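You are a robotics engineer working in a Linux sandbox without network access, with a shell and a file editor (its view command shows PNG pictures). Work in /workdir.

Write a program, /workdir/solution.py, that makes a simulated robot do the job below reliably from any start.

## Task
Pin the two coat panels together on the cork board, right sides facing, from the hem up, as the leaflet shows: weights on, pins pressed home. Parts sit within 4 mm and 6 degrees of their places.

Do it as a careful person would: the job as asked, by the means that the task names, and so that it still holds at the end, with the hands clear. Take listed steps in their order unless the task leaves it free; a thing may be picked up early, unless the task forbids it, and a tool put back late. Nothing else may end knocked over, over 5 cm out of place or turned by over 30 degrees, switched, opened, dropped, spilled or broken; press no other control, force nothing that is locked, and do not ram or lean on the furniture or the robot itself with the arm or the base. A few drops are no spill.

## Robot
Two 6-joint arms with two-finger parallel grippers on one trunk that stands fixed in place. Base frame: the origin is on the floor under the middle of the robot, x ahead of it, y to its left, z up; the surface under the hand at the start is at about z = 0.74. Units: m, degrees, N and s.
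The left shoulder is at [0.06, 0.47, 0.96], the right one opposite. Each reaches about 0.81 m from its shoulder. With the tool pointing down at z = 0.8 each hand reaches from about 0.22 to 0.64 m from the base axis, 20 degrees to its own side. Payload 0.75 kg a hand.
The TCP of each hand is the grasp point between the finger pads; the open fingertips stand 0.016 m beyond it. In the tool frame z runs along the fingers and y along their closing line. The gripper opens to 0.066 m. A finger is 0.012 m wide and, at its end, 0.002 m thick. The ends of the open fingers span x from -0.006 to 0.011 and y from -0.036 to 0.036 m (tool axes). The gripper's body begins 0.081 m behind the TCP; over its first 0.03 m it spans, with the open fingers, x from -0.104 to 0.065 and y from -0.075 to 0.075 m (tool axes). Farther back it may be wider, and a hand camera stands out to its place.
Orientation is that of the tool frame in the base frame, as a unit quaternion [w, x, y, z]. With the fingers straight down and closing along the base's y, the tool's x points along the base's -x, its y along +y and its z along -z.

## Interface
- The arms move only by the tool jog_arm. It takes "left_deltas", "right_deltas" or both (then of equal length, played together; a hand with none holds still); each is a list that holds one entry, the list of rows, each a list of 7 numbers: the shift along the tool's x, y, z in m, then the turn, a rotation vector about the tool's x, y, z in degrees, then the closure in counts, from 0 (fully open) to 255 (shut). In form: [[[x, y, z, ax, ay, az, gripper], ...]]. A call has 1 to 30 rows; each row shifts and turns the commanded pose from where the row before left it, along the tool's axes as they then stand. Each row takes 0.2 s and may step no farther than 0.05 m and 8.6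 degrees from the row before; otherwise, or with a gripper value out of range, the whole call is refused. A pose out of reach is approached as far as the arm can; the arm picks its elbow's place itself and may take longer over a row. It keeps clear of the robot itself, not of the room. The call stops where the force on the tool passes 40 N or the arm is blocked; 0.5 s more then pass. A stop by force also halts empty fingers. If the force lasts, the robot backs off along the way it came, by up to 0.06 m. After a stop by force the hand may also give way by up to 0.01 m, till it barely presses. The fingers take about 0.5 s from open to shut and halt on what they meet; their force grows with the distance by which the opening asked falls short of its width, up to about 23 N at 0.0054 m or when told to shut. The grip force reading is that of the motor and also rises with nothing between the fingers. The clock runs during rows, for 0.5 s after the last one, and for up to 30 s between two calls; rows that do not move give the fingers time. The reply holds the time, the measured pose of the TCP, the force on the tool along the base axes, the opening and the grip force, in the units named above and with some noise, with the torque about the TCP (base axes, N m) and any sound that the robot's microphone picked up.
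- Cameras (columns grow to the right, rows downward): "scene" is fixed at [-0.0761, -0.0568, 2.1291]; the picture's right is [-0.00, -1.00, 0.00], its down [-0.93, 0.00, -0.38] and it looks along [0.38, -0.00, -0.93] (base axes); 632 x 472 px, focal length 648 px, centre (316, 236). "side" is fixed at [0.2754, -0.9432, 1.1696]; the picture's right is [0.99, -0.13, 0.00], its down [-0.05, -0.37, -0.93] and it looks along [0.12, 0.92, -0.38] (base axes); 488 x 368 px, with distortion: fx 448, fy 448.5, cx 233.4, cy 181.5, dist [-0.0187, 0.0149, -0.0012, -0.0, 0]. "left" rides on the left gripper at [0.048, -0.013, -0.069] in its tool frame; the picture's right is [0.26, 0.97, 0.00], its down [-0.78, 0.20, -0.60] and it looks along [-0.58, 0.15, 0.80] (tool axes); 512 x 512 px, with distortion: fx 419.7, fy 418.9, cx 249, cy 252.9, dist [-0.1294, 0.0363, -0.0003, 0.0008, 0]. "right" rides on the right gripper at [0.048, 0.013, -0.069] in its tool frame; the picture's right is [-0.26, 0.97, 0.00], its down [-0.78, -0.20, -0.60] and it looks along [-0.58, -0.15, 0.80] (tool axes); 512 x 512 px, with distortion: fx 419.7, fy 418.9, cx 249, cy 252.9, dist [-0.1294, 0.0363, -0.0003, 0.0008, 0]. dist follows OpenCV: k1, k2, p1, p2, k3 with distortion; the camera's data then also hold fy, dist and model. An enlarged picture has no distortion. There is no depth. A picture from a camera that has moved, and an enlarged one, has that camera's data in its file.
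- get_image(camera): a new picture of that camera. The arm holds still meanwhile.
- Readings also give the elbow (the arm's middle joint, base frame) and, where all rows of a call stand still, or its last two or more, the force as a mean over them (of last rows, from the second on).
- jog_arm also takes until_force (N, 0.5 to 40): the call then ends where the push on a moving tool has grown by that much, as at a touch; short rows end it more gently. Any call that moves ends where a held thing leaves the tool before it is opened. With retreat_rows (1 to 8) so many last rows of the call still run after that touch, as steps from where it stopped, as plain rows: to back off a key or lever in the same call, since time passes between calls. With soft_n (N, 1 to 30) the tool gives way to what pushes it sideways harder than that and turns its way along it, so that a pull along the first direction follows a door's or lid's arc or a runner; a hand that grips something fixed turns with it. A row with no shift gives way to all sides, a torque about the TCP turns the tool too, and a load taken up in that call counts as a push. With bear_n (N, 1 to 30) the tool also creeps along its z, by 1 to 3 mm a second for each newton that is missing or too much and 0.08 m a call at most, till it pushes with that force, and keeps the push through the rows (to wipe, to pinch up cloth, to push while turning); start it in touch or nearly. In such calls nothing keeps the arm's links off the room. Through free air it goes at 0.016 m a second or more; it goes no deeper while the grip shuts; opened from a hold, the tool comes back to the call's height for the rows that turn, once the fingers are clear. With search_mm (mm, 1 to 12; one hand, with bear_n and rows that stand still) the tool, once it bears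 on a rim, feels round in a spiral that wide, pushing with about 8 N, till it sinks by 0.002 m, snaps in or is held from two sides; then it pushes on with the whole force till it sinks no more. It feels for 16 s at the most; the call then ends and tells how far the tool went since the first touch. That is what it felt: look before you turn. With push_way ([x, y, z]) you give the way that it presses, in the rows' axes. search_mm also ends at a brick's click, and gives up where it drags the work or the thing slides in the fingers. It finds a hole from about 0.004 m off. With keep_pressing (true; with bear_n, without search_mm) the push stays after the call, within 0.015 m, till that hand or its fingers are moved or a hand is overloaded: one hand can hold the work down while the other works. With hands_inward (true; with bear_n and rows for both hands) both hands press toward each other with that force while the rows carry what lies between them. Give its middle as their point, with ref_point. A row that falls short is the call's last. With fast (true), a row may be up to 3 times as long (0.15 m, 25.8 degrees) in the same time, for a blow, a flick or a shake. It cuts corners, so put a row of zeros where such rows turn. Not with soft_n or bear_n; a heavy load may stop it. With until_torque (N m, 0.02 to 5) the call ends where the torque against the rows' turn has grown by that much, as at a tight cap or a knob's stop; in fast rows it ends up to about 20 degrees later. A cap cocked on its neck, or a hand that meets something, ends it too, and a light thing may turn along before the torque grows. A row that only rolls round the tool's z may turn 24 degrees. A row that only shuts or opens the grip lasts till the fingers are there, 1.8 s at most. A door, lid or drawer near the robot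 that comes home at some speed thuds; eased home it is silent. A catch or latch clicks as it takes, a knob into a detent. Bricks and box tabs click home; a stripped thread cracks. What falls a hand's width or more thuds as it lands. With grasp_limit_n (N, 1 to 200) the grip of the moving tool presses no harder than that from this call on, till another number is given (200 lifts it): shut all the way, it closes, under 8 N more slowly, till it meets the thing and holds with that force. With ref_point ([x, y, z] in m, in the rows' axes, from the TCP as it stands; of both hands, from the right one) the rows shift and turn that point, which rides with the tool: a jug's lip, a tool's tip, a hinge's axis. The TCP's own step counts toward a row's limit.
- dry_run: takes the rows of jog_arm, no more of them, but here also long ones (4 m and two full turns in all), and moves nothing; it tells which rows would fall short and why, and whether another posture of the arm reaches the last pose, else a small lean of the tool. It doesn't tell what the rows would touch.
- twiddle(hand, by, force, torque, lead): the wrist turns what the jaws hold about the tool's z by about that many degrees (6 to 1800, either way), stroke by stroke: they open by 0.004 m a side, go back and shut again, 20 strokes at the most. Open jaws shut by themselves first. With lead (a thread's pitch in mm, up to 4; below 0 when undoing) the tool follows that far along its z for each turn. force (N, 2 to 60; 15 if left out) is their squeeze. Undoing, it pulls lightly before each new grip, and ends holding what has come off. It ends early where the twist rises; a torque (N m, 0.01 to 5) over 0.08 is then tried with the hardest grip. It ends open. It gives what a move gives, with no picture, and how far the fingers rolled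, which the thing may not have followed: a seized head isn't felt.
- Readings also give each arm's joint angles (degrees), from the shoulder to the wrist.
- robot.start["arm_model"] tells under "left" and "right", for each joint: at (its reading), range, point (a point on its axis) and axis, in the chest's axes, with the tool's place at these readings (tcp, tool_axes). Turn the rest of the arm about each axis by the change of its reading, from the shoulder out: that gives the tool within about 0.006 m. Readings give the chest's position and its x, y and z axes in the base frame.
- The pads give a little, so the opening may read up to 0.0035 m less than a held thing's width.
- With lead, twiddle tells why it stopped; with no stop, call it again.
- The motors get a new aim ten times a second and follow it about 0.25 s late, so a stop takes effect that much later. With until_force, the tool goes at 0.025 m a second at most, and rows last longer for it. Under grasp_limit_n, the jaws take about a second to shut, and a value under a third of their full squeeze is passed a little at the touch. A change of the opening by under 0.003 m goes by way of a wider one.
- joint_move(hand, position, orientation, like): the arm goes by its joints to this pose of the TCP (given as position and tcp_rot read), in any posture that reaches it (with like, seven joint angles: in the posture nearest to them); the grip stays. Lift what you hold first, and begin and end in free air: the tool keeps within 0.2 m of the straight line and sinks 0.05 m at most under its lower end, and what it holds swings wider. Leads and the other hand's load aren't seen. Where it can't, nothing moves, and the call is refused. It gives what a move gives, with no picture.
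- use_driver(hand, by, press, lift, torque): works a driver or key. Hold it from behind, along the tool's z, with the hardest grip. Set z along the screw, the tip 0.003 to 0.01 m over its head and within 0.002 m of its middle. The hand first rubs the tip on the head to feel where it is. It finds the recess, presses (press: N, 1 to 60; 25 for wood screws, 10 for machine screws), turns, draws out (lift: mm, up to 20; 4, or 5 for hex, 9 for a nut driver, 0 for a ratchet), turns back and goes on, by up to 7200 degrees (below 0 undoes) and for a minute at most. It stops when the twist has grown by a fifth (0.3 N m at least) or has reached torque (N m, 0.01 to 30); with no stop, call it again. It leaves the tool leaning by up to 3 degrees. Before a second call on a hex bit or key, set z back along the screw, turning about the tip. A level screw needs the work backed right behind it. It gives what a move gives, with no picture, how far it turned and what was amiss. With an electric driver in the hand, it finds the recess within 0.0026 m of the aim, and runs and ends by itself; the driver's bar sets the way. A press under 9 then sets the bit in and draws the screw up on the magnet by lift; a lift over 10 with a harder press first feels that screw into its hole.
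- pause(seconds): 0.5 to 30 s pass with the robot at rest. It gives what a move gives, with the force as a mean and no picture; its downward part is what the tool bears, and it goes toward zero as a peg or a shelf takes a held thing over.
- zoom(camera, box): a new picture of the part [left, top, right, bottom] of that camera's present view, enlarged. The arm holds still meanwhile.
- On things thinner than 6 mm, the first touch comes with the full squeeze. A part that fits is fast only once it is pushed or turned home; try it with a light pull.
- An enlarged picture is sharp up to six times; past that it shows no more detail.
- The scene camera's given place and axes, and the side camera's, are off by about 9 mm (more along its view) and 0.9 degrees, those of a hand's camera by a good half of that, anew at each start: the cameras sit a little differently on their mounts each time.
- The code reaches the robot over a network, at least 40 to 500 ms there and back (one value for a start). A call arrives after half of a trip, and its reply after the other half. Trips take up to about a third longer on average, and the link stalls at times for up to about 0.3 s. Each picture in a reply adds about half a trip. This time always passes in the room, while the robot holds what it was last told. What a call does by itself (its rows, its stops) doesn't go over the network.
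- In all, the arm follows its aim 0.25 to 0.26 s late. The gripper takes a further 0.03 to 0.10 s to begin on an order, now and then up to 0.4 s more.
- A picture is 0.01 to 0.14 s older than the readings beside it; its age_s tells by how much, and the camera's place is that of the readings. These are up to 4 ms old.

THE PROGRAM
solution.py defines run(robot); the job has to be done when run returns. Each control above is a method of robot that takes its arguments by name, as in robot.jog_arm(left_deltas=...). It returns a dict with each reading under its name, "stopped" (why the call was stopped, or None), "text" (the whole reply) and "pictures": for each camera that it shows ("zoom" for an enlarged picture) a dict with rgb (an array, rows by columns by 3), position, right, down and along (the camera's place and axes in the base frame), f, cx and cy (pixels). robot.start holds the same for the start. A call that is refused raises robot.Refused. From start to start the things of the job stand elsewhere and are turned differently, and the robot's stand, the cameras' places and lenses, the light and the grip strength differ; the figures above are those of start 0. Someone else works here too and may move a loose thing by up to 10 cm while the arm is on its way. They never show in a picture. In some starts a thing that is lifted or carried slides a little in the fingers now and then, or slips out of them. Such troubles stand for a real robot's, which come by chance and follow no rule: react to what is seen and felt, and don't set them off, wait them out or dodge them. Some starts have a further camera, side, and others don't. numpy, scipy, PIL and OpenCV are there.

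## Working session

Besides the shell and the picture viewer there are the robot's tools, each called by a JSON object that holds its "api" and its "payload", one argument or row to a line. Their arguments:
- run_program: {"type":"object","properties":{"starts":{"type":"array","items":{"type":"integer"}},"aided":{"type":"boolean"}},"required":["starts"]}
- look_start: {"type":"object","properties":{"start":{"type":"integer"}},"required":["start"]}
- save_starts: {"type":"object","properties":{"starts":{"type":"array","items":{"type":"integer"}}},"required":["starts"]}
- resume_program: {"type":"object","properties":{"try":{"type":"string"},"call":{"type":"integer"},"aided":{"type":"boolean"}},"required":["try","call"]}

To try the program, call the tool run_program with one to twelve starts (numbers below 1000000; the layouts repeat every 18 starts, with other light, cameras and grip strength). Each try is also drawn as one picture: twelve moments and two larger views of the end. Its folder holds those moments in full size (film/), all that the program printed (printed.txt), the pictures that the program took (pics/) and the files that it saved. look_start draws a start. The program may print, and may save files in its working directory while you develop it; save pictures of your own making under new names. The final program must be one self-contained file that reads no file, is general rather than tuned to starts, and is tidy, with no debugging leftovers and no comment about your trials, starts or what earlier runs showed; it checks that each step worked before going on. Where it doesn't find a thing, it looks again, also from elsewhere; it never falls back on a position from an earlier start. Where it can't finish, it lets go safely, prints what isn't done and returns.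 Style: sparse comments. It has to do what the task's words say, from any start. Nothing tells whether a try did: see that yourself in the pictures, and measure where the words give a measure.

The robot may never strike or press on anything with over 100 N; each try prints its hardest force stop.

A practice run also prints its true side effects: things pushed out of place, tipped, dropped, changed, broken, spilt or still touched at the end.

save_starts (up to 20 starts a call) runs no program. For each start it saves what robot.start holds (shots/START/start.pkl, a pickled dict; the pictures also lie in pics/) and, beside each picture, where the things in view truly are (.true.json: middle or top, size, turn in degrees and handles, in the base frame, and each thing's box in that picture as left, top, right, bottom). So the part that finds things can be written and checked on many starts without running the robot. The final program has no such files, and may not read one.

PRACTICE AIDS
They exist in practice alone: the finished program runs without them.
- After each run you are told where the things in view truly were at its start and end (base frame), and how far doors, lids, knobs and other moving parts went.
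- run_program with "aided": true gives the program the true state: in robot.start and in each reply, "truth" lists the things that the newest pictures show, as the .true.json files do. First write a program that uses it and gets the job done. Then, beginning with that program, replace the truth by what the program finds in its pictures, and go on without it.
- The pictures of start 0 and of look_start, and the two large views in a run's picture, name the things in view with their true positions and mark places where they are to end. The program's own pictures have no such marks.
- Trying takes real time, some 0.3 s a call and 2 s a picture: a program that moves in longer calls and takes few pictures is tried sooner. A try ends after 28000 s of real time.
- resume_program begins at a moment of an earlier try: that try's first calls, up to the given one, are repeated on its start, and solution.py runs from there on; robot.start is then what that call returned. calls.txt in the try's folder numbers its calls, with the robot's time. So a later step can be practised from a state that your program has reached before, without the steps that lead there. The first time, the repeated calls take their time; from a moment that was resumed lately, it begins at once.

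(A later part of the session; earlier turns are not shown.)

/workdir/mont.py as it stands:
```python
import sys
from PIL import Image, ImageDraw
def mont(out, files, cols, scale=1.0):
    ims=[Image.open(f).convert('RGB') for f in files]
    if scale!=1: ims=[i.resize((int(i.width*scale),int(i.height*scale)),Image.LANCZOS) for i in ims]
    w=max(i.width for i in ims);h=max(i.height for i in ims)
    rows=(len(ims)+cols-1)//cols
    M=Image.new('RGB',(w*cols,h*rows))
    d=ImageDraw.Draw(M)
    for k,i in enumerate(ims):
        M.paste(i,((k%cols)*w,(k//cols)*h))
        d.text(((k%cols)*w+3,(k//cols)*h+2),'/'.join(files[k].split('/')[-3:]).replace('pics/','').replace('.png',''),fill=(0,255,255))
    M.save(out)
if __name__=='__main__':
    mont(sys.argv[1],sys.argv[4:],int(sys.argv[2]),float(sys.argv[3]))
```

```bash
cd /workdir && grep " mat " runs/045_start*/log.txt | cut -c6-120 | tr -s ' '; W=130 ./R 045_start39 345 455 "fix|cheapest|seen|board|dump|NOTE|narrow|wide|lever|starts|shown" | cut -c1-130
```

```text
045_start37/log.txt:[13 26/5] mat 451 465 [ -7.5 -15.6 5.2] [-0.7 0.3 -0.1]
045_start39/log.txt:[13 27/5] mat 20 106 [ 8.2 10.8 -2. ] [ 0.4 -0.5 -0.2]
045_start39/log.txt:[25 59/9] mat 18 93 [-0.1 23.5 0.4] [ 1. -0.1 -0.6]
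045_start39/log.txt:[37 84/13] mat 21 96 [14. 18.1 2.2] [ 0.8 -0.7 -0.3]
045_start39/log.txt:[49 102/17] mat 25 88 [19.3 18.1 2.1] [ 0.8 -1. -0.2]
045_start39/log.txt:[61 120/21] mat 371 387 [ 3.6 -3.2 2.1] [-0.2 -0.1 0.1]
045_start40/log.txt:[15 30/5] mat 354 383 [14.1 -7.3 9.1] [-0.5 -0.7 0.2]
045_start44/log.txt:[14 22/5] mat 398 400 [ 0.9 -10.1 2.3] [-0.4 -0. 0. ]
045_start46/log.txt:[12 23/5] mat 426 428 [12.8 -3.9 6.7] [-0.2 -0.5 0.1]
045_start47/log.txt:[14 17/5] mat 409 423 [ -1.9 -26.9 9.4] [-1.4 0.1 -0. ]
045_start48/log.txt:[15 28/5] mat 355 381 [11.8 -7.5 7.6] [-0.4 -0.6 0.1]
045_start51/log.txt:[13 16/5] mat 380 390 [-2.7 0.7 2.3] [ 0. 0.1 -0. ]
345 PIN 2 [0.3 0.72 -0.98] [-0.29 0.13]
345 STEP 8 set pin 2 True clock 668.7
349 fetch right white pin 0.686 tilt 54.0 h -0.562
352 inspect white pin [-13.85 -371.61 24.] now [0.64 -0.85 -0.] 1.245
353 r miss [0. 0.7 -0.2] 0.3 F [0 0 0] o 17.9
354 r miss [-0.3 -0. -1.9] 0.3 F [-1 0 -2] o 17.9
355 r miss [-0.1 0.8 -1.1] 0.2 F [0 1 0] o 17.9
356 r miss [0.2 1.5 -0.5] 0.1 F [1 0 0] o 9.7
357 tug [-0.57 -0.05 0.24] [7.9, 2.8, -7.4] 9.7
358 tug [-0.56 -0.05 0.33] [6.5, 1.9, -8.6] 9.7
365 inspect white pin [-13.21 -372.46 24.] now [-1.01 -0.51 0.] 1.744
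366 r miss [0.9 -0.4 -0.] 0.1 F [0 0 -2] o 16.7
367 r miss [-0. 0.2 1.2] 0.2 F [-3 -1 1] o 16.7
368 r miss [0.5 0.3 1.2] 0.3 F [0 0 -1] o 16.8
369 r miss [-0.7 1.6 1.4] 0.2 F [0 0 0] o 9.9
371 tug [-3.17 3.18 4.5] [1.2, 2.1, -7.3] 10.0
373 tug [-3.63 4.14 5.51] [-2.1, 2.0, -8.3] 10.2
375 tug [-4.29 3.77 7.82] [6.0, 3.9, -9.7] 10.4
376 STOPPED jog_arm stopped in row 13 (right hand): the held thing left the tool; the commanded
377 tug [-1.13 0.64 10.6] [1.1, 0.4, -0.3] 3.9
379 tug [4.78 2.56 32.11] [-0.5, -0.3, -0.9] 3.9
379 FAILURE the white pin was stuck in the block
380 TRUTH side [0 0 14] 0/0 front [0 -29 16] 0/0 b[-1 0 31]/0 b[-2 1 31]/0 p[-83 -283 3]/90 p[-88 -358 16]/0 p[123 -443 -746]/90 p
393 loose r[63 -256 5] r[-85 -280 5] w[135 -405 5] w[-40 -259 6] w[16 -357 24]^ w[-85 -357 24]^
395 fetch right white pin 0.747 tilt 54.0 h -0.562
398 inspect white pin [15.64 -357.12 24.] now [-0.08 -0.31 -0.01] 1.022
399 r miss [-1.2 0.9 -0.3] 0.2 F [-1 0 -1] o 17.9
400 r miss [-0.4 2.4 1.7] 0.1 F [0 -1 -1] o 17.9
401 r miss [-1.3 1.5 -0.2] 0.4 F [-4 0 1] o 17.9
402 r miss [-0.2 0.5 0.6] 0.3 F [0 0 0] o 9.9
403 tug [0.07 0.1 4.13] [-0.1, -0.1, -1.3] 9.9
404 tug [-0.02 0.26 10.66] [0.1, -0.3, -0.9] 9.9
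406 held [-0.3 -1.5 -0.5] [1.9 -2.2 0.] 0.01
406 FAILURE the white pin slipped
407 TRUTH side [0 0 14] 0/0 front [0 -29 16] 0/0 b[-1 0 31]/0 b[-2 1 31]/0 p[-83 -283 3]/90 p[-88 -358 16]/0 p[-38 -262 3]/90 p[-2
426 loose r[63 -257 6] r[-85 -280 6] w[135 -405 6] w[-40 -259 6] w[-84 -357 24]^ w[17 -357 24]^
428 fetch right white pin 0.752 tilt 54.0 h -0.562
431 inspect white pin [16.82 -357.05 24.] now [-0.53 -0.07 -0.] 1.783
432 r miss [0. -0.1 -1.2] 0.0 F [2 0 -1] o 17.9
433 r miss [0.4 0.3 -0.1] 0.2 F [1 0 -2] o 17.9
434 r miss [0.1 0.6 -0.4] 0.0 F [1 1 0] o 9.9
435 tug [-0.75 -0.17 2.49] [3.7, 1.0, -2.2] 9.9
436 tug [-1.22 -1.14 11.45] [-0.8, 0.4, -1.1] 9.9
438 held [0.2 -1.2 3.2] [1.9 1.5 -0.] 0.01
438 FAILURE the white pin slipped
439 TRUTH side [0 0 14] 0/0 front [0 -29 16] 0/0 b[-1 0 31]/0 b[-2 1 31]/0 p[-83 -283 3]/90 p[-38 -262 3]/90 p[-3 -1 21]/0 p[12 -3
```

```bash
cd /workdir && cat > K <<'EOF'
#!/bin/bash
# K run from to [cols] [scale] [regex]: montage of the debug pictures in a range of calls
cd /workdir/runs/$1; f=$(ls k*.png | grep -E "${6:-.}" | awk -v a=$2 -v b=$3 '{n=substr($0,2)+0} n>=a && n<=b' | sort -V); python3 /workdir/mont.py /workdir/tmp/m.png ${4:-5} ${5:-0.5} $f
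EOF
chmod +x K; ./K 045_start39 345 440 6 0.5; grep TRUTH runs/045_start39/log.txt | sed -n 6,8p | tr -s ' '
```

```text
[380 1315/146] TRUTH side [ 0 0 14] 0/0 front [ 0 -29 16] 0/0 b[-1 0 31]/0 b[-2 1 31]/0 p[ -83 -283 3]/90 p[ -88 -358 16]/0 p[ 123 -443 -746]/90 p[-2 -1 21]/0 p[ 12 -358 16]/0 p[-3 -1 20]/0 p[ 135 -411 3]/90 board [-2. -1.] 0
[407 1379/173] TRUTH side [ 0 0 14] 0/0 front [ 0 -29 16] 0/0 b[-1 0 31]/0 b[-2 1 31]/0 p[ -83 -283 3]/90 p[ -88 -358 16]/0 p[ -38 -262 3]/90 p[-2 -1 21]/0 p[ 13 -360 57]/1 p[-3 -1 20]/0 p[ 135 -411 3]/90 p[ 55 -258 3]/90 board [-2. -1.] 0
[439 1466/197] TRUTH side [ 0 0 14] 0/0 front [ 0 -29 16] 0/0 b[-1 0 31]/0 b[-2 1 31]/0 p[ -83 -283 3]/90 p[ -38 -262 3]/90 p[-3 -1 21]/0 p[ 12 -360 57]/1 p[-3 -1 20]/0 p[ 135 -411 3]/90 p[ 55 -258 3]/90 board [-2. -1.] 0
```

View /workdir/tmp/m.png

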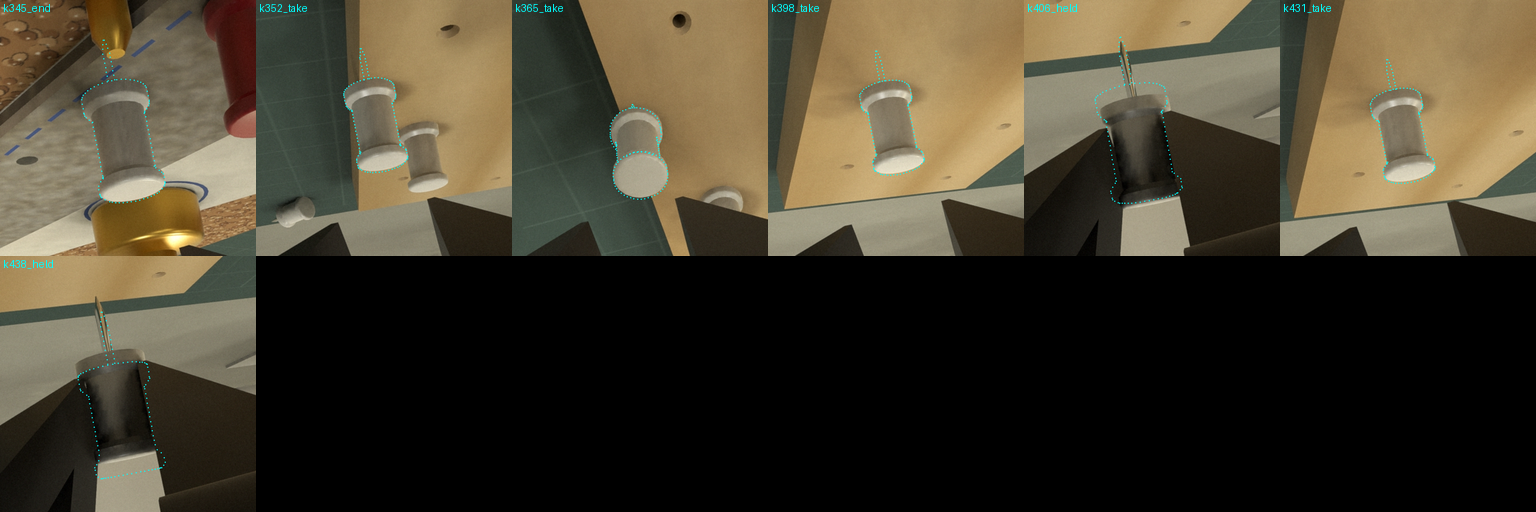

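```bash
cd /workdir && wc -l src/*.py && cat src/a_geom.py src/b_kit.py src/c_arm.py
```

```text
   246 src/a_geom.py
    53 src/b_kit.py
   363 src/c_arm.py
   360 src/d_vision.py
    69 src/dbg.py
    67 src/e_room.py
   194 src/e_turned.py
   163 src/f_job.py
   240 src/g_panels.py
   266 src/h_things.py
   208 src/i_pins.py
  2229 total
"""Pins two coat panels together on the cork board, following the leaflet."""
from functools import cached_property, partial
from itertools import product

import cv2
import numpy as np
from scipy import ndimage
from scipy.optimize import linprog
from scipy.spatial.transform import Rotation

X, Y, Z = np.eye(3)
DOWN = np.diag([-1.0, 1.0, -1.0])


# ---------------------------------------------------------------- geometry

def mm(*values):
    return np.array(values, float) / 1000


def norm(v):
    return np.linalg.norm(v, axis=-1)


def unit(v):
    return v / np.maximum(norm(v), 1e-12)[..., None]


def wrap(degrees):
    return (degrees + 180) % 360 - 180


def heading(v):
    return np.degrees(np.arctan2(v[1], v[0]))


def angle(a, b):
    return np.degrees(np.arccos(np.clip(unit(a) @ unit(b), -1, 1)))


def spin(vector):
    return cv2.Rodrigues(np.array(vector, float))[0]


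def turn_of(matrix):
    return Rotation.from_matrix(matrix[:3, :3]).as_rotvec()


def rot(axis, degrees):
    return spin(np.radians(degrees) * axis)


def swing(a, b):
    """The shortest rotation that takes direction a to direction b."""
    return rot(unit(np.cross(a, b)), angle(a, b))


def frame(position=(0, 0, 0), rotation=np.eye(3)):
    pose = np.eye(4)
    pose[:3, :3], pose[:3, 3] = rotation, position
    return pose


def inv(pose):
    return frame(-pose[:3, :3].T @ pose[:3, 3], pose[:3, :3].T)


def apply(pose, points):
    return np.asarray(points, float) @ pose[:3, :3].T + pose[:3, 3]


def shifted(pose, by):
    return frame(pose[:3, 3] + by, pose[:3, :3])


def twisted(pose, twist):
    return frame(pose[:3, 3] + twist[:3], spin(twist[3:]) @ pose[:3, :3])


def twist_between(a, b):
    return np.r_[b[:3, 3] - a[:3, 3], turn_of(b[:3, :3] @ a[:3, :3].T)]


def placing(point, at, rotation):
    """The pose with this rotation that puts its own point at a given place."""
    return frame(at - rotation @ point, rotation)


def lean(yaw, tilt=0):
    """Tool axes with the fingers tilted from the vertical toward the heading yaw."""
    return rot(Z, yaw) @ rot(Y, -tilt) @ DOWN


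def lift(points, z=0.0):
    points = np.asarray(points, float)
    return np.concatenate([points[..., :2], np.broadcast_to(z, points.shape[:-1])[..., None]], -1)


def cheapest(options, what):
    """The option with the lowest finite cost, which comes first in each."""
    best = min(options, key=lambda option: option[0], default=(np.inf,))
    if not np.isfinite(best[0]):
        raise Failure(f"there is no way to {what}")
    log('   cheapest', what, best[0])  # DBG
    return best[1:]


def ranked(options):
    return sorted((option for option in options if np.isfinite(option[0])), key=lambda option: option[0])


def rectangle(x0, x1, y0, y1):
    return np.array([[x0, y0], [x1, y0], [x1, y1], [x0, y1]], float)


def walk(polygon, step):
    """Points along an anticlockwise polygon, with their outward normals."""
    edges = np.roll(polygon, -1, 0) - polygon
    ends = np.cumsum(norm(edges))
    s = np.arange(step / 2, ends[-1], step)
    i = np.searchsorted(ends, s)
    along = unit(edges)[i]
    points = polygon[i] + edges[i] - along * (ends[i] - s)[:, None]
    return lift(points), lift(np.c_[along[:, 1], -along[:, 0]])


def outside(polygon, points):
    """Signed distance of points from a polygon, positive outside."""
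    contour = (polygon * 1000).astype(np.float32)
    return np.array([-cv2.pointPolygonTest(contour, (float(p[0] * 1000), float(p[1] * 1000)), True)
                     for p in np.atleast_2d(points)]) / 1000


# ---------------------------------------------------------------- pictures

class View:
    """A picture with its lens; pose is the best estimate of where the camera was."""

    def __init__(self, picture):
        self.rgb = np.asarray(picture["rgb"], np.float32)
        self.soft = blur(self.rgb, 0.8)
        self.size = np.array(self.rgb.shape[1::-1])
        self.f = np.array([picture["f"], picture.get("fy", picture["f"])], float)
        self.c = np.array([picture["cx"], picture["cy"]], float) - 0.5
        self.dist = np.array(picture.get("dist", np.zeros(5)), float)
        u, _, vt = np.linalg.svd(np.c_[picture["right"], picture["down"], picture["along"]])
        self.given = frame(picture["position"], u @ vt)
        self.pose = self.given
        self.hidden = []
        self.grains = {}

    def bend(self, xy):
        k1, k2, p1, p2, k3 = self.dist
        x, y = xy[..., 0], xy[..., 1]
        r2 = np.minimum(x * x + y * y, 1.5)
        k = 1 + r2 * (k1 + r2 * (k2 + r2 * k3))
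        return np.stack([x * k + 2 * p1 * x * y + p2 * (r2 + 2 * x * x),
                         y * k + p1 * (r2 + 2 * y * y) + 2 * p2 * x * y], -1)

    def project(self, points, pose=None):
        local = apply(inv(self.pose if pose is None else pose), points)
        xy = np.clip(local[..., :2] / np.maximum(local[..., 2:], 1e-6), -4, 4)
        return (self.bend(xy) if self.dist.any() else xy) * self.f + self.c

    def rays(self, pixels):
        seen = xy = (np.asarray(pixels, float) - self.c) / self.f
        for _ in range(8 if self.dist.any() else 0):
            xy = xy + seen - self.bend(xy)
        return unit(lift(xy, 1.0)) @ self.pose[:3, :3].T

    def ground(self, pixels, z):
        rays, eye = self.rays(pixels), self.pose[:3, 3]
        return eye + rays * ((z - eye[2]) / rays[..., 2:])

    def shows(self, pixels, margin=2):
        return ((pixels >= margin) & (pixels <= self.size - 1 - margin)).all(-1)

    @cached_property
    def mask(self):
        mask = np.ones(self.rgb.shape[:2], np.float32)
        for piece in self.hidden:
            cv2.fillConvexPoly(mask, cv2.convexHull(self.project(piece).round().astype(np.int32)), 0)
        return cv2.erode(mask, np.ones((7, 7)))

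    def clear(self, pixels):
        """Whether pixels lie in the picture and are not covered by the robot."""
        return self.shows(pixels) & (sample(self.mask, pixels) > 0.5)

    def grain(self, sigma):
        level = max(round(3 * np.log2(sigma)), -1)
        if level not in self.grains:
            self.grains[level] = grain(self.rgb, 2 ** (level / 3))
        return self.grains[level]

    def pixel_size(self, points):
        return norm(points - self.pose[:3, 3]) / self.f[0]


def zoom_box(view, pixels, least):
    low, high = pixels.min(0), pixels.max(0)
    size = view.size * np.clip(((high - low) / view.size).max(), least / view.size[0], 0.98)
    corner = np.clip((low + high - size) / 2, 0, view.size - size)
    return [*corner, *(corner + size)]


def sample(image, pixels):
    flat = np.asarray(pixels, np.float32).reshape(-1, pixels.shape[-2], 2)
    values = cv2.remap(image, flat, None, cv2.INTER_LINEAR, borderMode=cv2.BORDER_REPLICATE)
    return values.reshape(pixels.shape[:-1] + image.shape[2:])


def blur(image, sigma):
    return cv2.GaussianBlur(image, (0, 0), sigma)


def grain(rgb, sigma):
    """The direction of edges as a double-angle vector, whose length nears 1 where they are clear."""
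    level = np.log(blur(rgb, sigma) + 30)
    a, b = (cv2.Sobel(level, -1, *order) * sigma / 8 for order in ((1, 0), (0, 1)))
    power = (a * a + b * b).sum(2, keepdims=True)
    return np.dstack([(a * a - b * b).sum(2), 2 * (a * b).sum(2)]) / (power + 0.04 * np.sqrt(power) + 2e-4)


def doubled(directions):
    a, b = np.moveaxis(unit(directions), -1, 0)
    return np.stack([a * a - b * b, 2 * a * b], -1).astype(np.float32)


def peaks(profiles):
    """Sub-sample place and height of the maximum of each row."""
    i = profiles[:, 1:-1].argmax(1) + 1
    a, b, c = (profiles[np.arange(len(i)), i + k] for k in (-1, 0, 1))
    return i + np.clip((a - c) / (2 * np.minimum(a - 2 * b + c, -1e-9)), -1, 1), b


def fit(residuals, x, sigma, centre=0.0, rounds=6, scale=2.0):
    """Robust Gauss-Newton with a Gaussian prior. Returns the fit, its residuals and covariance."""
    x, sigma = np.array(x, float), np.asarray(sigma, float)
    for k in range(rounds):
        r = residuals(x)
        jacobian = np.array([(residuals(x + step * 1e-4) - r) / 1e-4 for step in np.diag(sigma)]).T
        width = max(scale, 3 * np.median(abs(r))) if len(r) and k < rounds - 2 else scale
        weighted = jacobian.T / (1 + (r / width) ** 2)
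        covariance = np.linalg.inv(weighted @ jacobian + np.eye(len(x)))
        x = x - sigma * (covariance @ (weighted @ r + (x - centre) / sigma))
    return x, residuals(x), covariance * np.outer(sigma, sigma)


# ---------------------------------------------------------------- the kit
# The working frame lies on the mat's middle, x from hem to neck. The board's frame lies on its
# cork; a panel's frame is the board's once the panel is in place, at half its thickness.

MAT_ABOVE_FLOOR, TABLE, CORK, THICK = 0.749, -0.009, 0.016, 0.002
MAT = rectangle(-0.18, 0.18, -0.44, 0.44)
WORK_AREA = MAT[0] - 0.05, MAT[2] + (0.08, 0.06)
WIDER_AREA = MAT[0] - (0.15, 0.17), MAT[2] + 0.17
LEAFLET = rectangle(0.21, 0.6, -0.21, 0.33)
GRID = 0.02
BLOCK, BLOCK_TOP = rectangle(-0.13, 0.11, -0.3755, -0.2955), 0.015
RESTS, REST_TOP = [rectangle(x - 0.006, x + 0.006, *y) for x in (-0.075, 0.075)
                   for y in ((-0.225, -0.155), (0.178, 0.245))], 0.014
STAGES = mm((0, -200), (0, -160), (-130, -190), (-135, -130), (-30, -130), (0, -250), (0, 160), (-135, 135))
BOARD = rectangle(-0.165, 0.165, -0.095, 0.095)
RAIL, RAIL_TOP = rectangle(-0.1465, -0.1405, -0.07, 0.07), 0.008
STOPS, STOP_RADIUS = mm((-112, -63.3), (68, -43)), 0.003
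HOLES = np.c_[np.linspace(-0.1258, 0.1122, 9),
              mm(-50.7, -46.2, -41.6, -36.7, -31.5, -27.8, -27.7, -30.1, -26.2), np.zeros(9)]
HOLE_RADIUS = 0.00208
DOTS = HOLES * X - 0.0826 * Y
RINGS = mm((-114.8, 25.2, 0), (-51.8, 16.2, 0))
PIN_COLOURS = ["red", "white", "white", "white", "red", "white", "white", "white", "red"]

HEM_BAND, GYRATION = -0.132, 0.085
SEAM_EDGE = [(-140, -64.2), (-120, -60.8), (-66, -52.4), (-8, -42.5), (8, -40.2), (21, -38.8),
             (34, -38), (45, -38.1), (66, -39.3), (83, -41.2), (93, -41.3), (101, -40.4),
             (109, -38.4), (116, -35.6), (123, -32), (128.3, -28.5), (133.3, -24.5), (146, -11.8)]
WIDE = mm(*SEAM_EDGE, (146, 2), (128, 6), (120, 14), (118, 30), (79, 25.6), (46, 20.6), (33, 20.8),
          (16.6, 22.8), (-8.4, 28.2), (-51.6, 40), (-89, 50.8), (-140, 66.2))
NARROW = mm(*SEAM_EDGE, (146, 8.1), (125, 4.3), (103.4, -2.1), (91, -3.9), (81, -4.5), (61, -4.3),
            (48, -3.3), (23, -3.1), (-7, -3.9), (-46.6, -5.9), (-140, -11.7))


def circle(centre, radius, count=12):
    a = np.arange(count) * 2 * np.pi / count
    return np.asarray(centre)[:2] + radius * np.c_[np.cos(a), np.sin(a)]


def rims(centres, radius, count):
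    """Points on circles, with normals toward their middles."""
    points = np.concatenate([lift(circle(c, radius, count)) for c in centres])
    return points, np.tile(-lift(circle((0, 0), 1, count)), (len(centres), 1))


class Failure(Exception):
    """A step that could not be done."""


class Miss(Failure):
    """A pin that did not enter its hole."""


# ---------------------------------------------------------------- arms

UPPER_ARM, FOREARM, HAND, CRANK = 0.30595, 0.2999, 0.1997, 11.25
LOW = np.array([-170, -95, 20, -170, -100, -172.0])
HIGH = np.array([170, 69, 160, 170, 123, 172.0])
SLOW_STEP = np.array([4, 2, 3, 7, 7, 7])
RUN_UP = np.array([0.2, 0.5, 0.2, 0.6, 0.6, 0.6])
STIFFNESS = np.array([4.6, 4.6, 4.6, 0.8, 0.8, 0.8])
FULL_OPENING = 0.0661
TIP = mm(3.5, 0, 16.3)
TIP_CORNERS = mm((-1.5, 0, 16.3), (8.5, 0, 16.3))
FINGER_END = np.array([corner + back * np.array([spread, 0, -1]) + side * (0.0015 + 0.29 * back) * Y
                       for corner, spread in zip(TIP_CORNERS, (-0.22, 0.22))
                       for back in np.arange(0, 0.005, 0.0003) for side in (-1, 1)]
                      + [point + side * 0.0015 * Y for point in np.linspace(*TIP_CORNERS, 30) for side in (-1, 1)])
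BENCH_EDGE, BENCH_TOP = 0.135, -0.12


def chain(q):
    """Tool pose, joint places and joint axes, seen from the shoulder."""
    waist = rot(Z, q[0])
    elbow = waist @ rot(Y, q[1] + CRANK)[:, 2] * UPPER_ARM
    forearm = waist @ rot(Y, q[1] + q[2]) @ rot(Z, q[3])
    wrist = elbow + forearm[:, 2] * FOREARM
    tool = forearm @ rot(Y, q[4]) @ rot(Z, q[5])
    places = np.array([np.zeros(3), np.zeros(3), elbow, wrist, wrist, wrist])
    axes = np.array([Z, waist[:, 1], waist[:, 1], forearm[:, 2], forearm[:, 1], tool[:, 2]])
    return frame(wrist + tool[:, 2] * HAND, tool), places, axes


def jacobian(q, point=np.zeros(3)):
    pose, places, axes = chain(q)
    return pose, np.r_[np.cross(axes, apply(pose, point) - places).T, axes.T]


def joints_near(q, pose, rounds=5, damping=0.004):
    """Damped inverse kinematics, which keeps the wrist calm where its axes line up."""
    weights = np.array([1, 1, 1, 0.1, 0.1, 0.1])
    for _ in range(rounds):
        at, j = jacobian(q)
        j = j * weights[:, None]
        error = twist_between(at, pose) * weights
        q = q + np.degrees(np.linalg.solve(j.T @ j + damping ** 2 * np.eye(6), j.T @ error))
    return q


def postures(pose):
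    """The elbow-up joint angles within range that give this pose."""
    wrist = pose[:3, 3] - pose[:3, 2] * HAND
    d = norm(wrist)
    if not 0.1 < d < UPPER_ARM + FOREARM:
        return []
    bend = np.degrees(np.arccos((d * d - UPPER_ARM ** 2 - FOREARM ** 2) / (2 * UPPER_ARM * FOREARM)))
    upper = angle(wrist, Z) - np.degrees(np.arccos((d * d + UPPER_ARM ** 2 - FOREARM ** 2) / (2 * d * UPPER_ARM)))
    m = (rot(Z, heading(wrist)) @ rot(Y, upper + bend)).T @ pose[:3, :3]
    q = np.array([heading(wrist), upper - CRANK, bend + CRANK,
                  heading(m[:, 2]), angle(m[:, 2], Z), heading((-m[2, 0], m[2, 1]))])
    flipped = wrap(q * (1, 1, 1, 1, -1, 1) + (0, 0, 0, 180, 0, 180))
    return [p for p in (q, flipped) if (p > LOW).all() and (p < HIGH).all()]


def strain(q):
    """Grows toward the joints' limits and toward a stretched arm."""
    room = np.minimum(q - LOW, HIGH - q)
    if room.min() < 0:
        return np.inf
    return (np.maximum(1 - room / (20, 8, 20, 20, 15, 15), 0) ** 2).sum() * 2 + (q[3] / 120) ** 2 + (q[5] / 400) ** 2


def hand_points(opening):
    """Points on the outside of the fingers, and on the rest of the hand."""
    fingers = [(x, side * (opening / 2 + y), 0.0163 - back)
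               for back in mm(0, 3, 6, 10, 14, 19, 24, 30, 38, 48, 60, 70) for side in (-1, 1)
               for x in (-0.0015 - 0.26 * back, 0.0035, 0.0085 + 0.26 * back)
               for y in (0.02 * back, min(0.0015 + 0.29 * back, 0.021))]
    camera = [(x, y, z) for x, z in mm((55, -64), (60, -71), (65, -78)) for y in mm(-24, -12, 0, 12, 24)]
    rail = [(x, y, z) for x in mm(-24, 24) for y in np.linspace(-0.075, 0.075, 11) for z in mm(-72, -100)]
    mount = [(x, y, z) for x, z in mm((-65, -110), (-85, -102), (-102, -95), (-107, -106), (-112, -117), (-100, -135))
             for y in mm(-23, -12, 0, 12, 23)]
    wrist = [(x, y, z) for x in mm(-30, 30) for y in mm(-35, 35) for z in mm(-130, -170, -220)]
    return np.array(fingers), np.array(camera + rail + mount + wrist)


def reaching(point, rotation, depth, back=0.003):
    """The tool pose with the fingers' ends at a point, their lowest corner depth below it."""
    pose = placing(TIP - back * Z, point, rotation)
    return shifted(pose, Z * (point[2] - depth - apply(pose, TIP_CORNERS)[:, 2].min()))


class Rig:
    """The robot and its newest readings."""

    def __init__(self, robot):
        self.robot = robot
        self.reading = robot.start
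        self.snaps = 0

    def call(self, control, **arguments):
        reply = getattr(self.robot, control)(**arguments)
        if "clock" in reply:
            self.reading = reply
        heard = "".join(line for line in reply["text"].splitlines() if line.startswith("heard"))
        self.snaps += ("snap" in heard) - ("pop" in heard)
        return reply

    def picture(self, camera, box=None):
        if box is None:
            return View(self.call("get_image", camera=camera)["pictures"][camera])
        return View(self.call("zoom", camera=camera, box=[int(round(v)) for v in box])["pictures"]["zoom"])


class Arm:
    """One arm, with its own calibration and with its joints' sag and friction compensated."""

    # stand (shift, turn), joint zeros, camera mount (shift, turn)
    DOUBT = np.r_[0.025, 0.025, 0.004, [0.004] * 3, 0.03, 0.015, 0.015, [0.05] * 3, [0.007] * 3, [0.007] * 3]

    def __init__(self, rig, name):
        self.rig, self.name = rig, name
        self.side = 1 if name == "left" else -1
        self.signs = np.array([-self.side, 1, 1, -self.side, 1, -self.side])
        start = rig.robot.start
        self.shoulder = frame(np.add(start["chest position"], start["arm_model"][name]["point"][1]))
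        self.stand = self.shoulder
        self.lens = View(start["pictures"][name])
        self.mount = inv(self.read_pose()) @ inv(self.shoulder) @ self.lens.given
        self.gaze = self.mount[:3, :3] @ unit(np.array([0, -0.3, 1]))
        self.learnt = np.zeros((2, 6))
        self.aim = self.read_pose()
        self.closure = 0
        self.load, self.berth = np.zeros((0, 3)), None
        self.bias = np.zeros(3)
        self.cached = None, None
        self.forget()

    def forget(self):
        self.errors, self.spread, self.fixes = np.zeros(18), np.diag(self.DOUBT ** 2), []

    def read(self, what):
        return self.rig.reading[f"{self.name}_{what}"]

    def read_pose(self):
        rotation = Rotation.from_quat(np.roll(self.read("tcp_rot"), -1)).as_matrix()
        return inv(self.shoulder) @ frame(self.read("position"), rotation)

    @property
    def q(self):
        if self.cached[0] is not self.rig.reading:
            rounded = np.delete(self.read("joint angles"), 2) * self.signs
            self.cached = self.rig.reading, joints_near(rounded, self.read_pose(), 1, 0.08)
        return self.cached[1]

    @property
    def opening(self):
        return self.read("opening")

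    @property
    def pose(self):
        return self.pose_at(self.q)

    @property
    def base(self):
        return twisted(self.stand, self.errors[:6])

    def pose_at(self, q, errors=None):
        errors = self.errors if errors is None else errors
        return twisted(self.stand, errors[:6]) @ chain(q + np.degrees(errors[6:12]))[0]

    def camera_at(self, q, errors=None):
        errors = self.errors if errors is None else errors
        return self.pose_at(q, errors) @ twisted(self.mount, errors[12:])

    def from_shoulder(self, pose):
        return inv(self.base) @ pose

    def bearing(self, point):
        return heading(point - self.stand[:3, 3])

    def solve(self, pose, near=None):
        """Joint angles for a pose, or None if it is out of reach."""
        options = [q - np.degrees(self.errors[6:12]) for q in postures(self.from_shoulder(pose))]
        if near is None:
            return min(options, key=lambda q: abs(q[3]) + 0.3 * abs(q[5]), default=None)
        return min(options, key=lambda q: norm(q - near), default=None)

    def follow(self, q, pose):
        zeros = np.degrees(self.errors[6:12])
        return joints_near(q + zeros, self.from_shoulder(pose)) - zeros

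    def access(self, pose, rise):
        """Strain of a straight approach to a pose, and the posture it starts from."""
        best = np.inf, None
        for q in postures(self.from_shoulder(pose)):
            q = q - np.degrees(self.errors[6:12])
            if abs(q[3]) < 125:
                above = self.follow(q, shifted(pose, rise))
                miss = twist_between(self.pose_at(above), shifted(pose, rise))
                cost = max(strain(q), strain(above)) + (abs(above - q).max() / 30) ** 2
                if norm(miss[:3]) < 0.003 and norm(miss[3:]) < 0.05 and cost < best[0]:
                    best = cost, above
        return best

    def line(self, q, goal, step):
        """Joint angles along the straight line from posture q to a pose."""
        start = self.pose_at(q)
        twist = twist_between(start, goal)
        count = int(max(norm(twist[:3]) / step, norm(twist[3:]) / min(0.1, 8 * step))) + 1
        path = []
        for k in range(1, count + 1):
            q = self.follow(q, twisted(start, twist * k / count))
            path.append(q)
        return path

    def photo(self, around=None, least=90):
        """A picture from the hand, enlarged on the given points if there are any."""
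        box = None
        if around is not None:
            box = zoom_box(self.lens, self.lens.project(around, self.camera_at(self.q)), least)
        view = self.rig.picture(self.name, box)
        q = joints_near(self.q, inv(self.shoulder) @ view.given @ inv(self.mount), 1, 0.08)
        self.cached = self.rig.reading, q
        view.pose, view.hidden = self.camera_at(q), self.silhouettes()[:2]
        return view

    def silhouettes(self):
        """Corners of convex pieces that cover the fingers, the hand and the arm."""
        q, pose = self.q, self.pose
        fingers, rest = hand_points(self.opening)
        pieces = [fingers[side * fingers[:, 1] >= 0] for side in (-1, 1)]
        pieces += [rest[:15], rest[15:59], rest[59:89], rest[89:]]
        joints = apply(self.base, chain(q + np.degrees(self.errors[6:12]))[1])
        ball = 0.055 * np.r_[np.eye(3), -np.eye(3)]
        return [apply(pose, p) for p in pieces] + [np.r_[joints[i] + ball, joints[i + 1] + ball] for i in (1, 2)]

    def calibrate(self, q, seen, covariance):
        """Takes in one sighting of the hand camera's true pose."""
        floor = np.diag([0.00015] * 3 + [0.0005] * 3) ** 2
        self.fixes.append((q, seen, np.linalg.inv(np.linalg.cholesky(covariance + floor))))

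        def residuals(errors):
            return np.concatenate([w @ twist_between(self.camera_at(at, errors), pose) for at, pose, w in self.fixes])

        self.errors, misfit, self.spread = fit(residuals, self.errors, self.DOUBT, rounds=4, scale=4)
        return misfit

    def doubt_at(self, q):
        """How far off the calibration may be in this posture, in m."""
        pose = self.camera_at(q)
        j = np.array([twist_between(pose, self.camera_at(q, self.errors + e * 1e-5)) for e in np.eye(18)]).T
        j = j * 1e5 * np.array([1, 1, 1, 0.1, 0.1, 0.1])[:, None]
        return np.sqrt(np.trace(j @ self.spread @ j.T))

    def lead(self, q, way):
        """What to add to the joints' aim so that they come to rest at q, moving this way."""
        pose, places, axes = chain(q)
        lever = (np.cross(pose[:3, 3] - 0.15 * pose[:3, 2] - places, -Z) * axes).sum(1)
        sag = lever * (0, 0, 0, 11, 11, 0)
        rising = np.array([0.18, 0.9 - 2.3 * lever[1], 0.28, 0.2, 0.23, 0.28]) + self.learnt[0]
        falling = np.array([-0.18, -0.45 - 4.85 * lever[1], -0.7, -0.2, -0.27, -0.28]) + self.learnt[1]
        return (rising + falling) / 2 + way * (rising - falling) / 2 - sag

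    def learn(self, goal, way, moved, gain):
        miss = np.clip(goal - self.q, -0.8, 0.8) * (abs(goal - self.q)[:3].max() < 1.5)
        if abs(goal[4]) < 15:
            miss[[3, 5]] = 0
        for row, sign in enumerate((1, -1)):
            self.learnt[row] += gain * miss * ((way * sign > 0.9) & moved)
        self.learnt = np.clip(self.learnt, -1.2, 1.2)

    def drive(self, aim, like):
        pose = self.shoulder @ aim
        try:
            if not self.rig.call("joint_move", hand=self.name, position=pose[:3, 3].tolist(),
                                 orientation=np.roll(Rotation.from_matrix(pose[:3, :3]).as_quat(), 1).tolist(),
                                 like=np.insert(like * self.signs, 2, 0).tolist())["stopped"]:
                self.aim = aim
                return
            log('   at', self.q, 'to', like, self.read('force'))  # DBG
            self.aim = self.read_pose()
        except self.rig.robot.Refused:
            pass
        start, end = joints_near(self.q, self.aim), joints_near(like, aim)
        arrived = self.send(np.linspace(start, end, 2 + int((abs(end - start) / SLOW_STEP).max()))[1:])
        if not arrived or norm((self.read_pose() - aim)[:3, 3]) > 0.06:
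            raise Failure(f"the {self.name} arm was stopped")

    def jump(self, q):
        """A move by the joints, through free air."""
        before = self.q
        way = np.tanh(10 * (q - before))
        aim = np.clip(q + self.lead(q, way), LOW - 2, HIGH + 0.7)
        self.drive(chain(aim)[0], aim)
        self.learn(q, way, abs(q - before) > 4, 0.2)

    def rest(self):
        """Unloads the joints' friction, so that the arm does not creep on."""
        self.send([self.q + self.lead(self.q, 0)])

    def poise(self, pose):
        """Comes to a pose with every joint already bearing the way that takes the tool down."""
        q = self.follow(self.q, pose)
        way = np.where(self.follow(q, shifted(pose, -0.005 * Z)) < q, -1, 1)
        back, there = q - way * RUN_UP + self.lead(q, -way), q + self.lead(q, way)
        above = there - way * RUN_UP * np.eye(6)[1]
        self.send([back, back, (back + above) / 2, above, above, (above + there) / 2, there, there])
        return way

    def sink(self, poses, forces, way):
        """Goes on down through poses, leaning on the tool with a vertical force at each."""
        aims, q = [], self.q
        for pose, force in zip(poses, forces):
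            q = self.follow(q, pose)
            aims.append(q + self.lead(q, way) - jacobian(q, TIP)[1][2] * force / STIFFNESS)
        return self.send(aims + aims[-1:])

    def send(self, aims, closures=None):
        """Plays aims for the joints as rows; tells whether they all ran."""
        rows = []
        for k, aim in enumerate(aims):
            self.closure = self.closure if closures is None else closures[k]
            start = self.aim
            goal = start if aim is None else chain(np.clip(aim, LOW - 2, HIGH + 0.7))[0]
            twist = twist_between(start, goal)
            count = int(max(norm(twist[:3]) / 0.048, norm(twist[3:]) / 0.145)) + 1
            for part in range(1, count + 1):
                pose = twisted(start, twist * part / count)
                step = inv(self.aim) @ pose
                rows.append([*step[:3, 3].tolist(), *np.degrees(turn_of(step)).tolist(), int(self.closure)])
                self.aim = pose
        for first in range(0, len(rows), 30):
            if self.rig.call("jog_arm", **{f"{self.name}_deltas": [rows[first:first + 30]]})["stopped"]:
                self.aim = self.read_pose()
                return False
        return True

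    def glide(self, *goals, step=0.012, free=True):
        """Straight moves through poses, ending with the joints' friction unloaded."""
        aims, q, way = [], self.q, np.zeros(6)
        for goal in goals:
            path = self.line(q, goal, step)
            for ahead in path:
                turned = np.clip((ahead - q) * len(path) / 0.04, -1, 1) ** 3
                if len(path) > 1 and abs(turned - way)[:3].max() > 0.7:
                    aims.append(q + self.lead(q, 0.9 * turned))
                q, way = ahead, turned
                aims.append(q + self.lead(q, way))
        done = self.send(aims + [aims[-1], q + self.lead(q, 0)])
        if done and free:
            self.learn(q, way, True, 0.25)
        return done

    def grip(self, opening, rows=1):
        closure = np.clip(round(255 * (1 - opening / FULL_OPENING)), 0, 255)
        if closure != self.closure:
            now = 255 * (1 - self.opening / FULL_OPENING)
            self.send([None] * rows, np.clip(np.linspace(now, closure, rows + 1)[1:].round(), 0, 255))
        return self.opening

    def release(self, slack):
        self.grip(self.opening + slack, 4)
        self.load, self.berth = self.load[:0], None
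```

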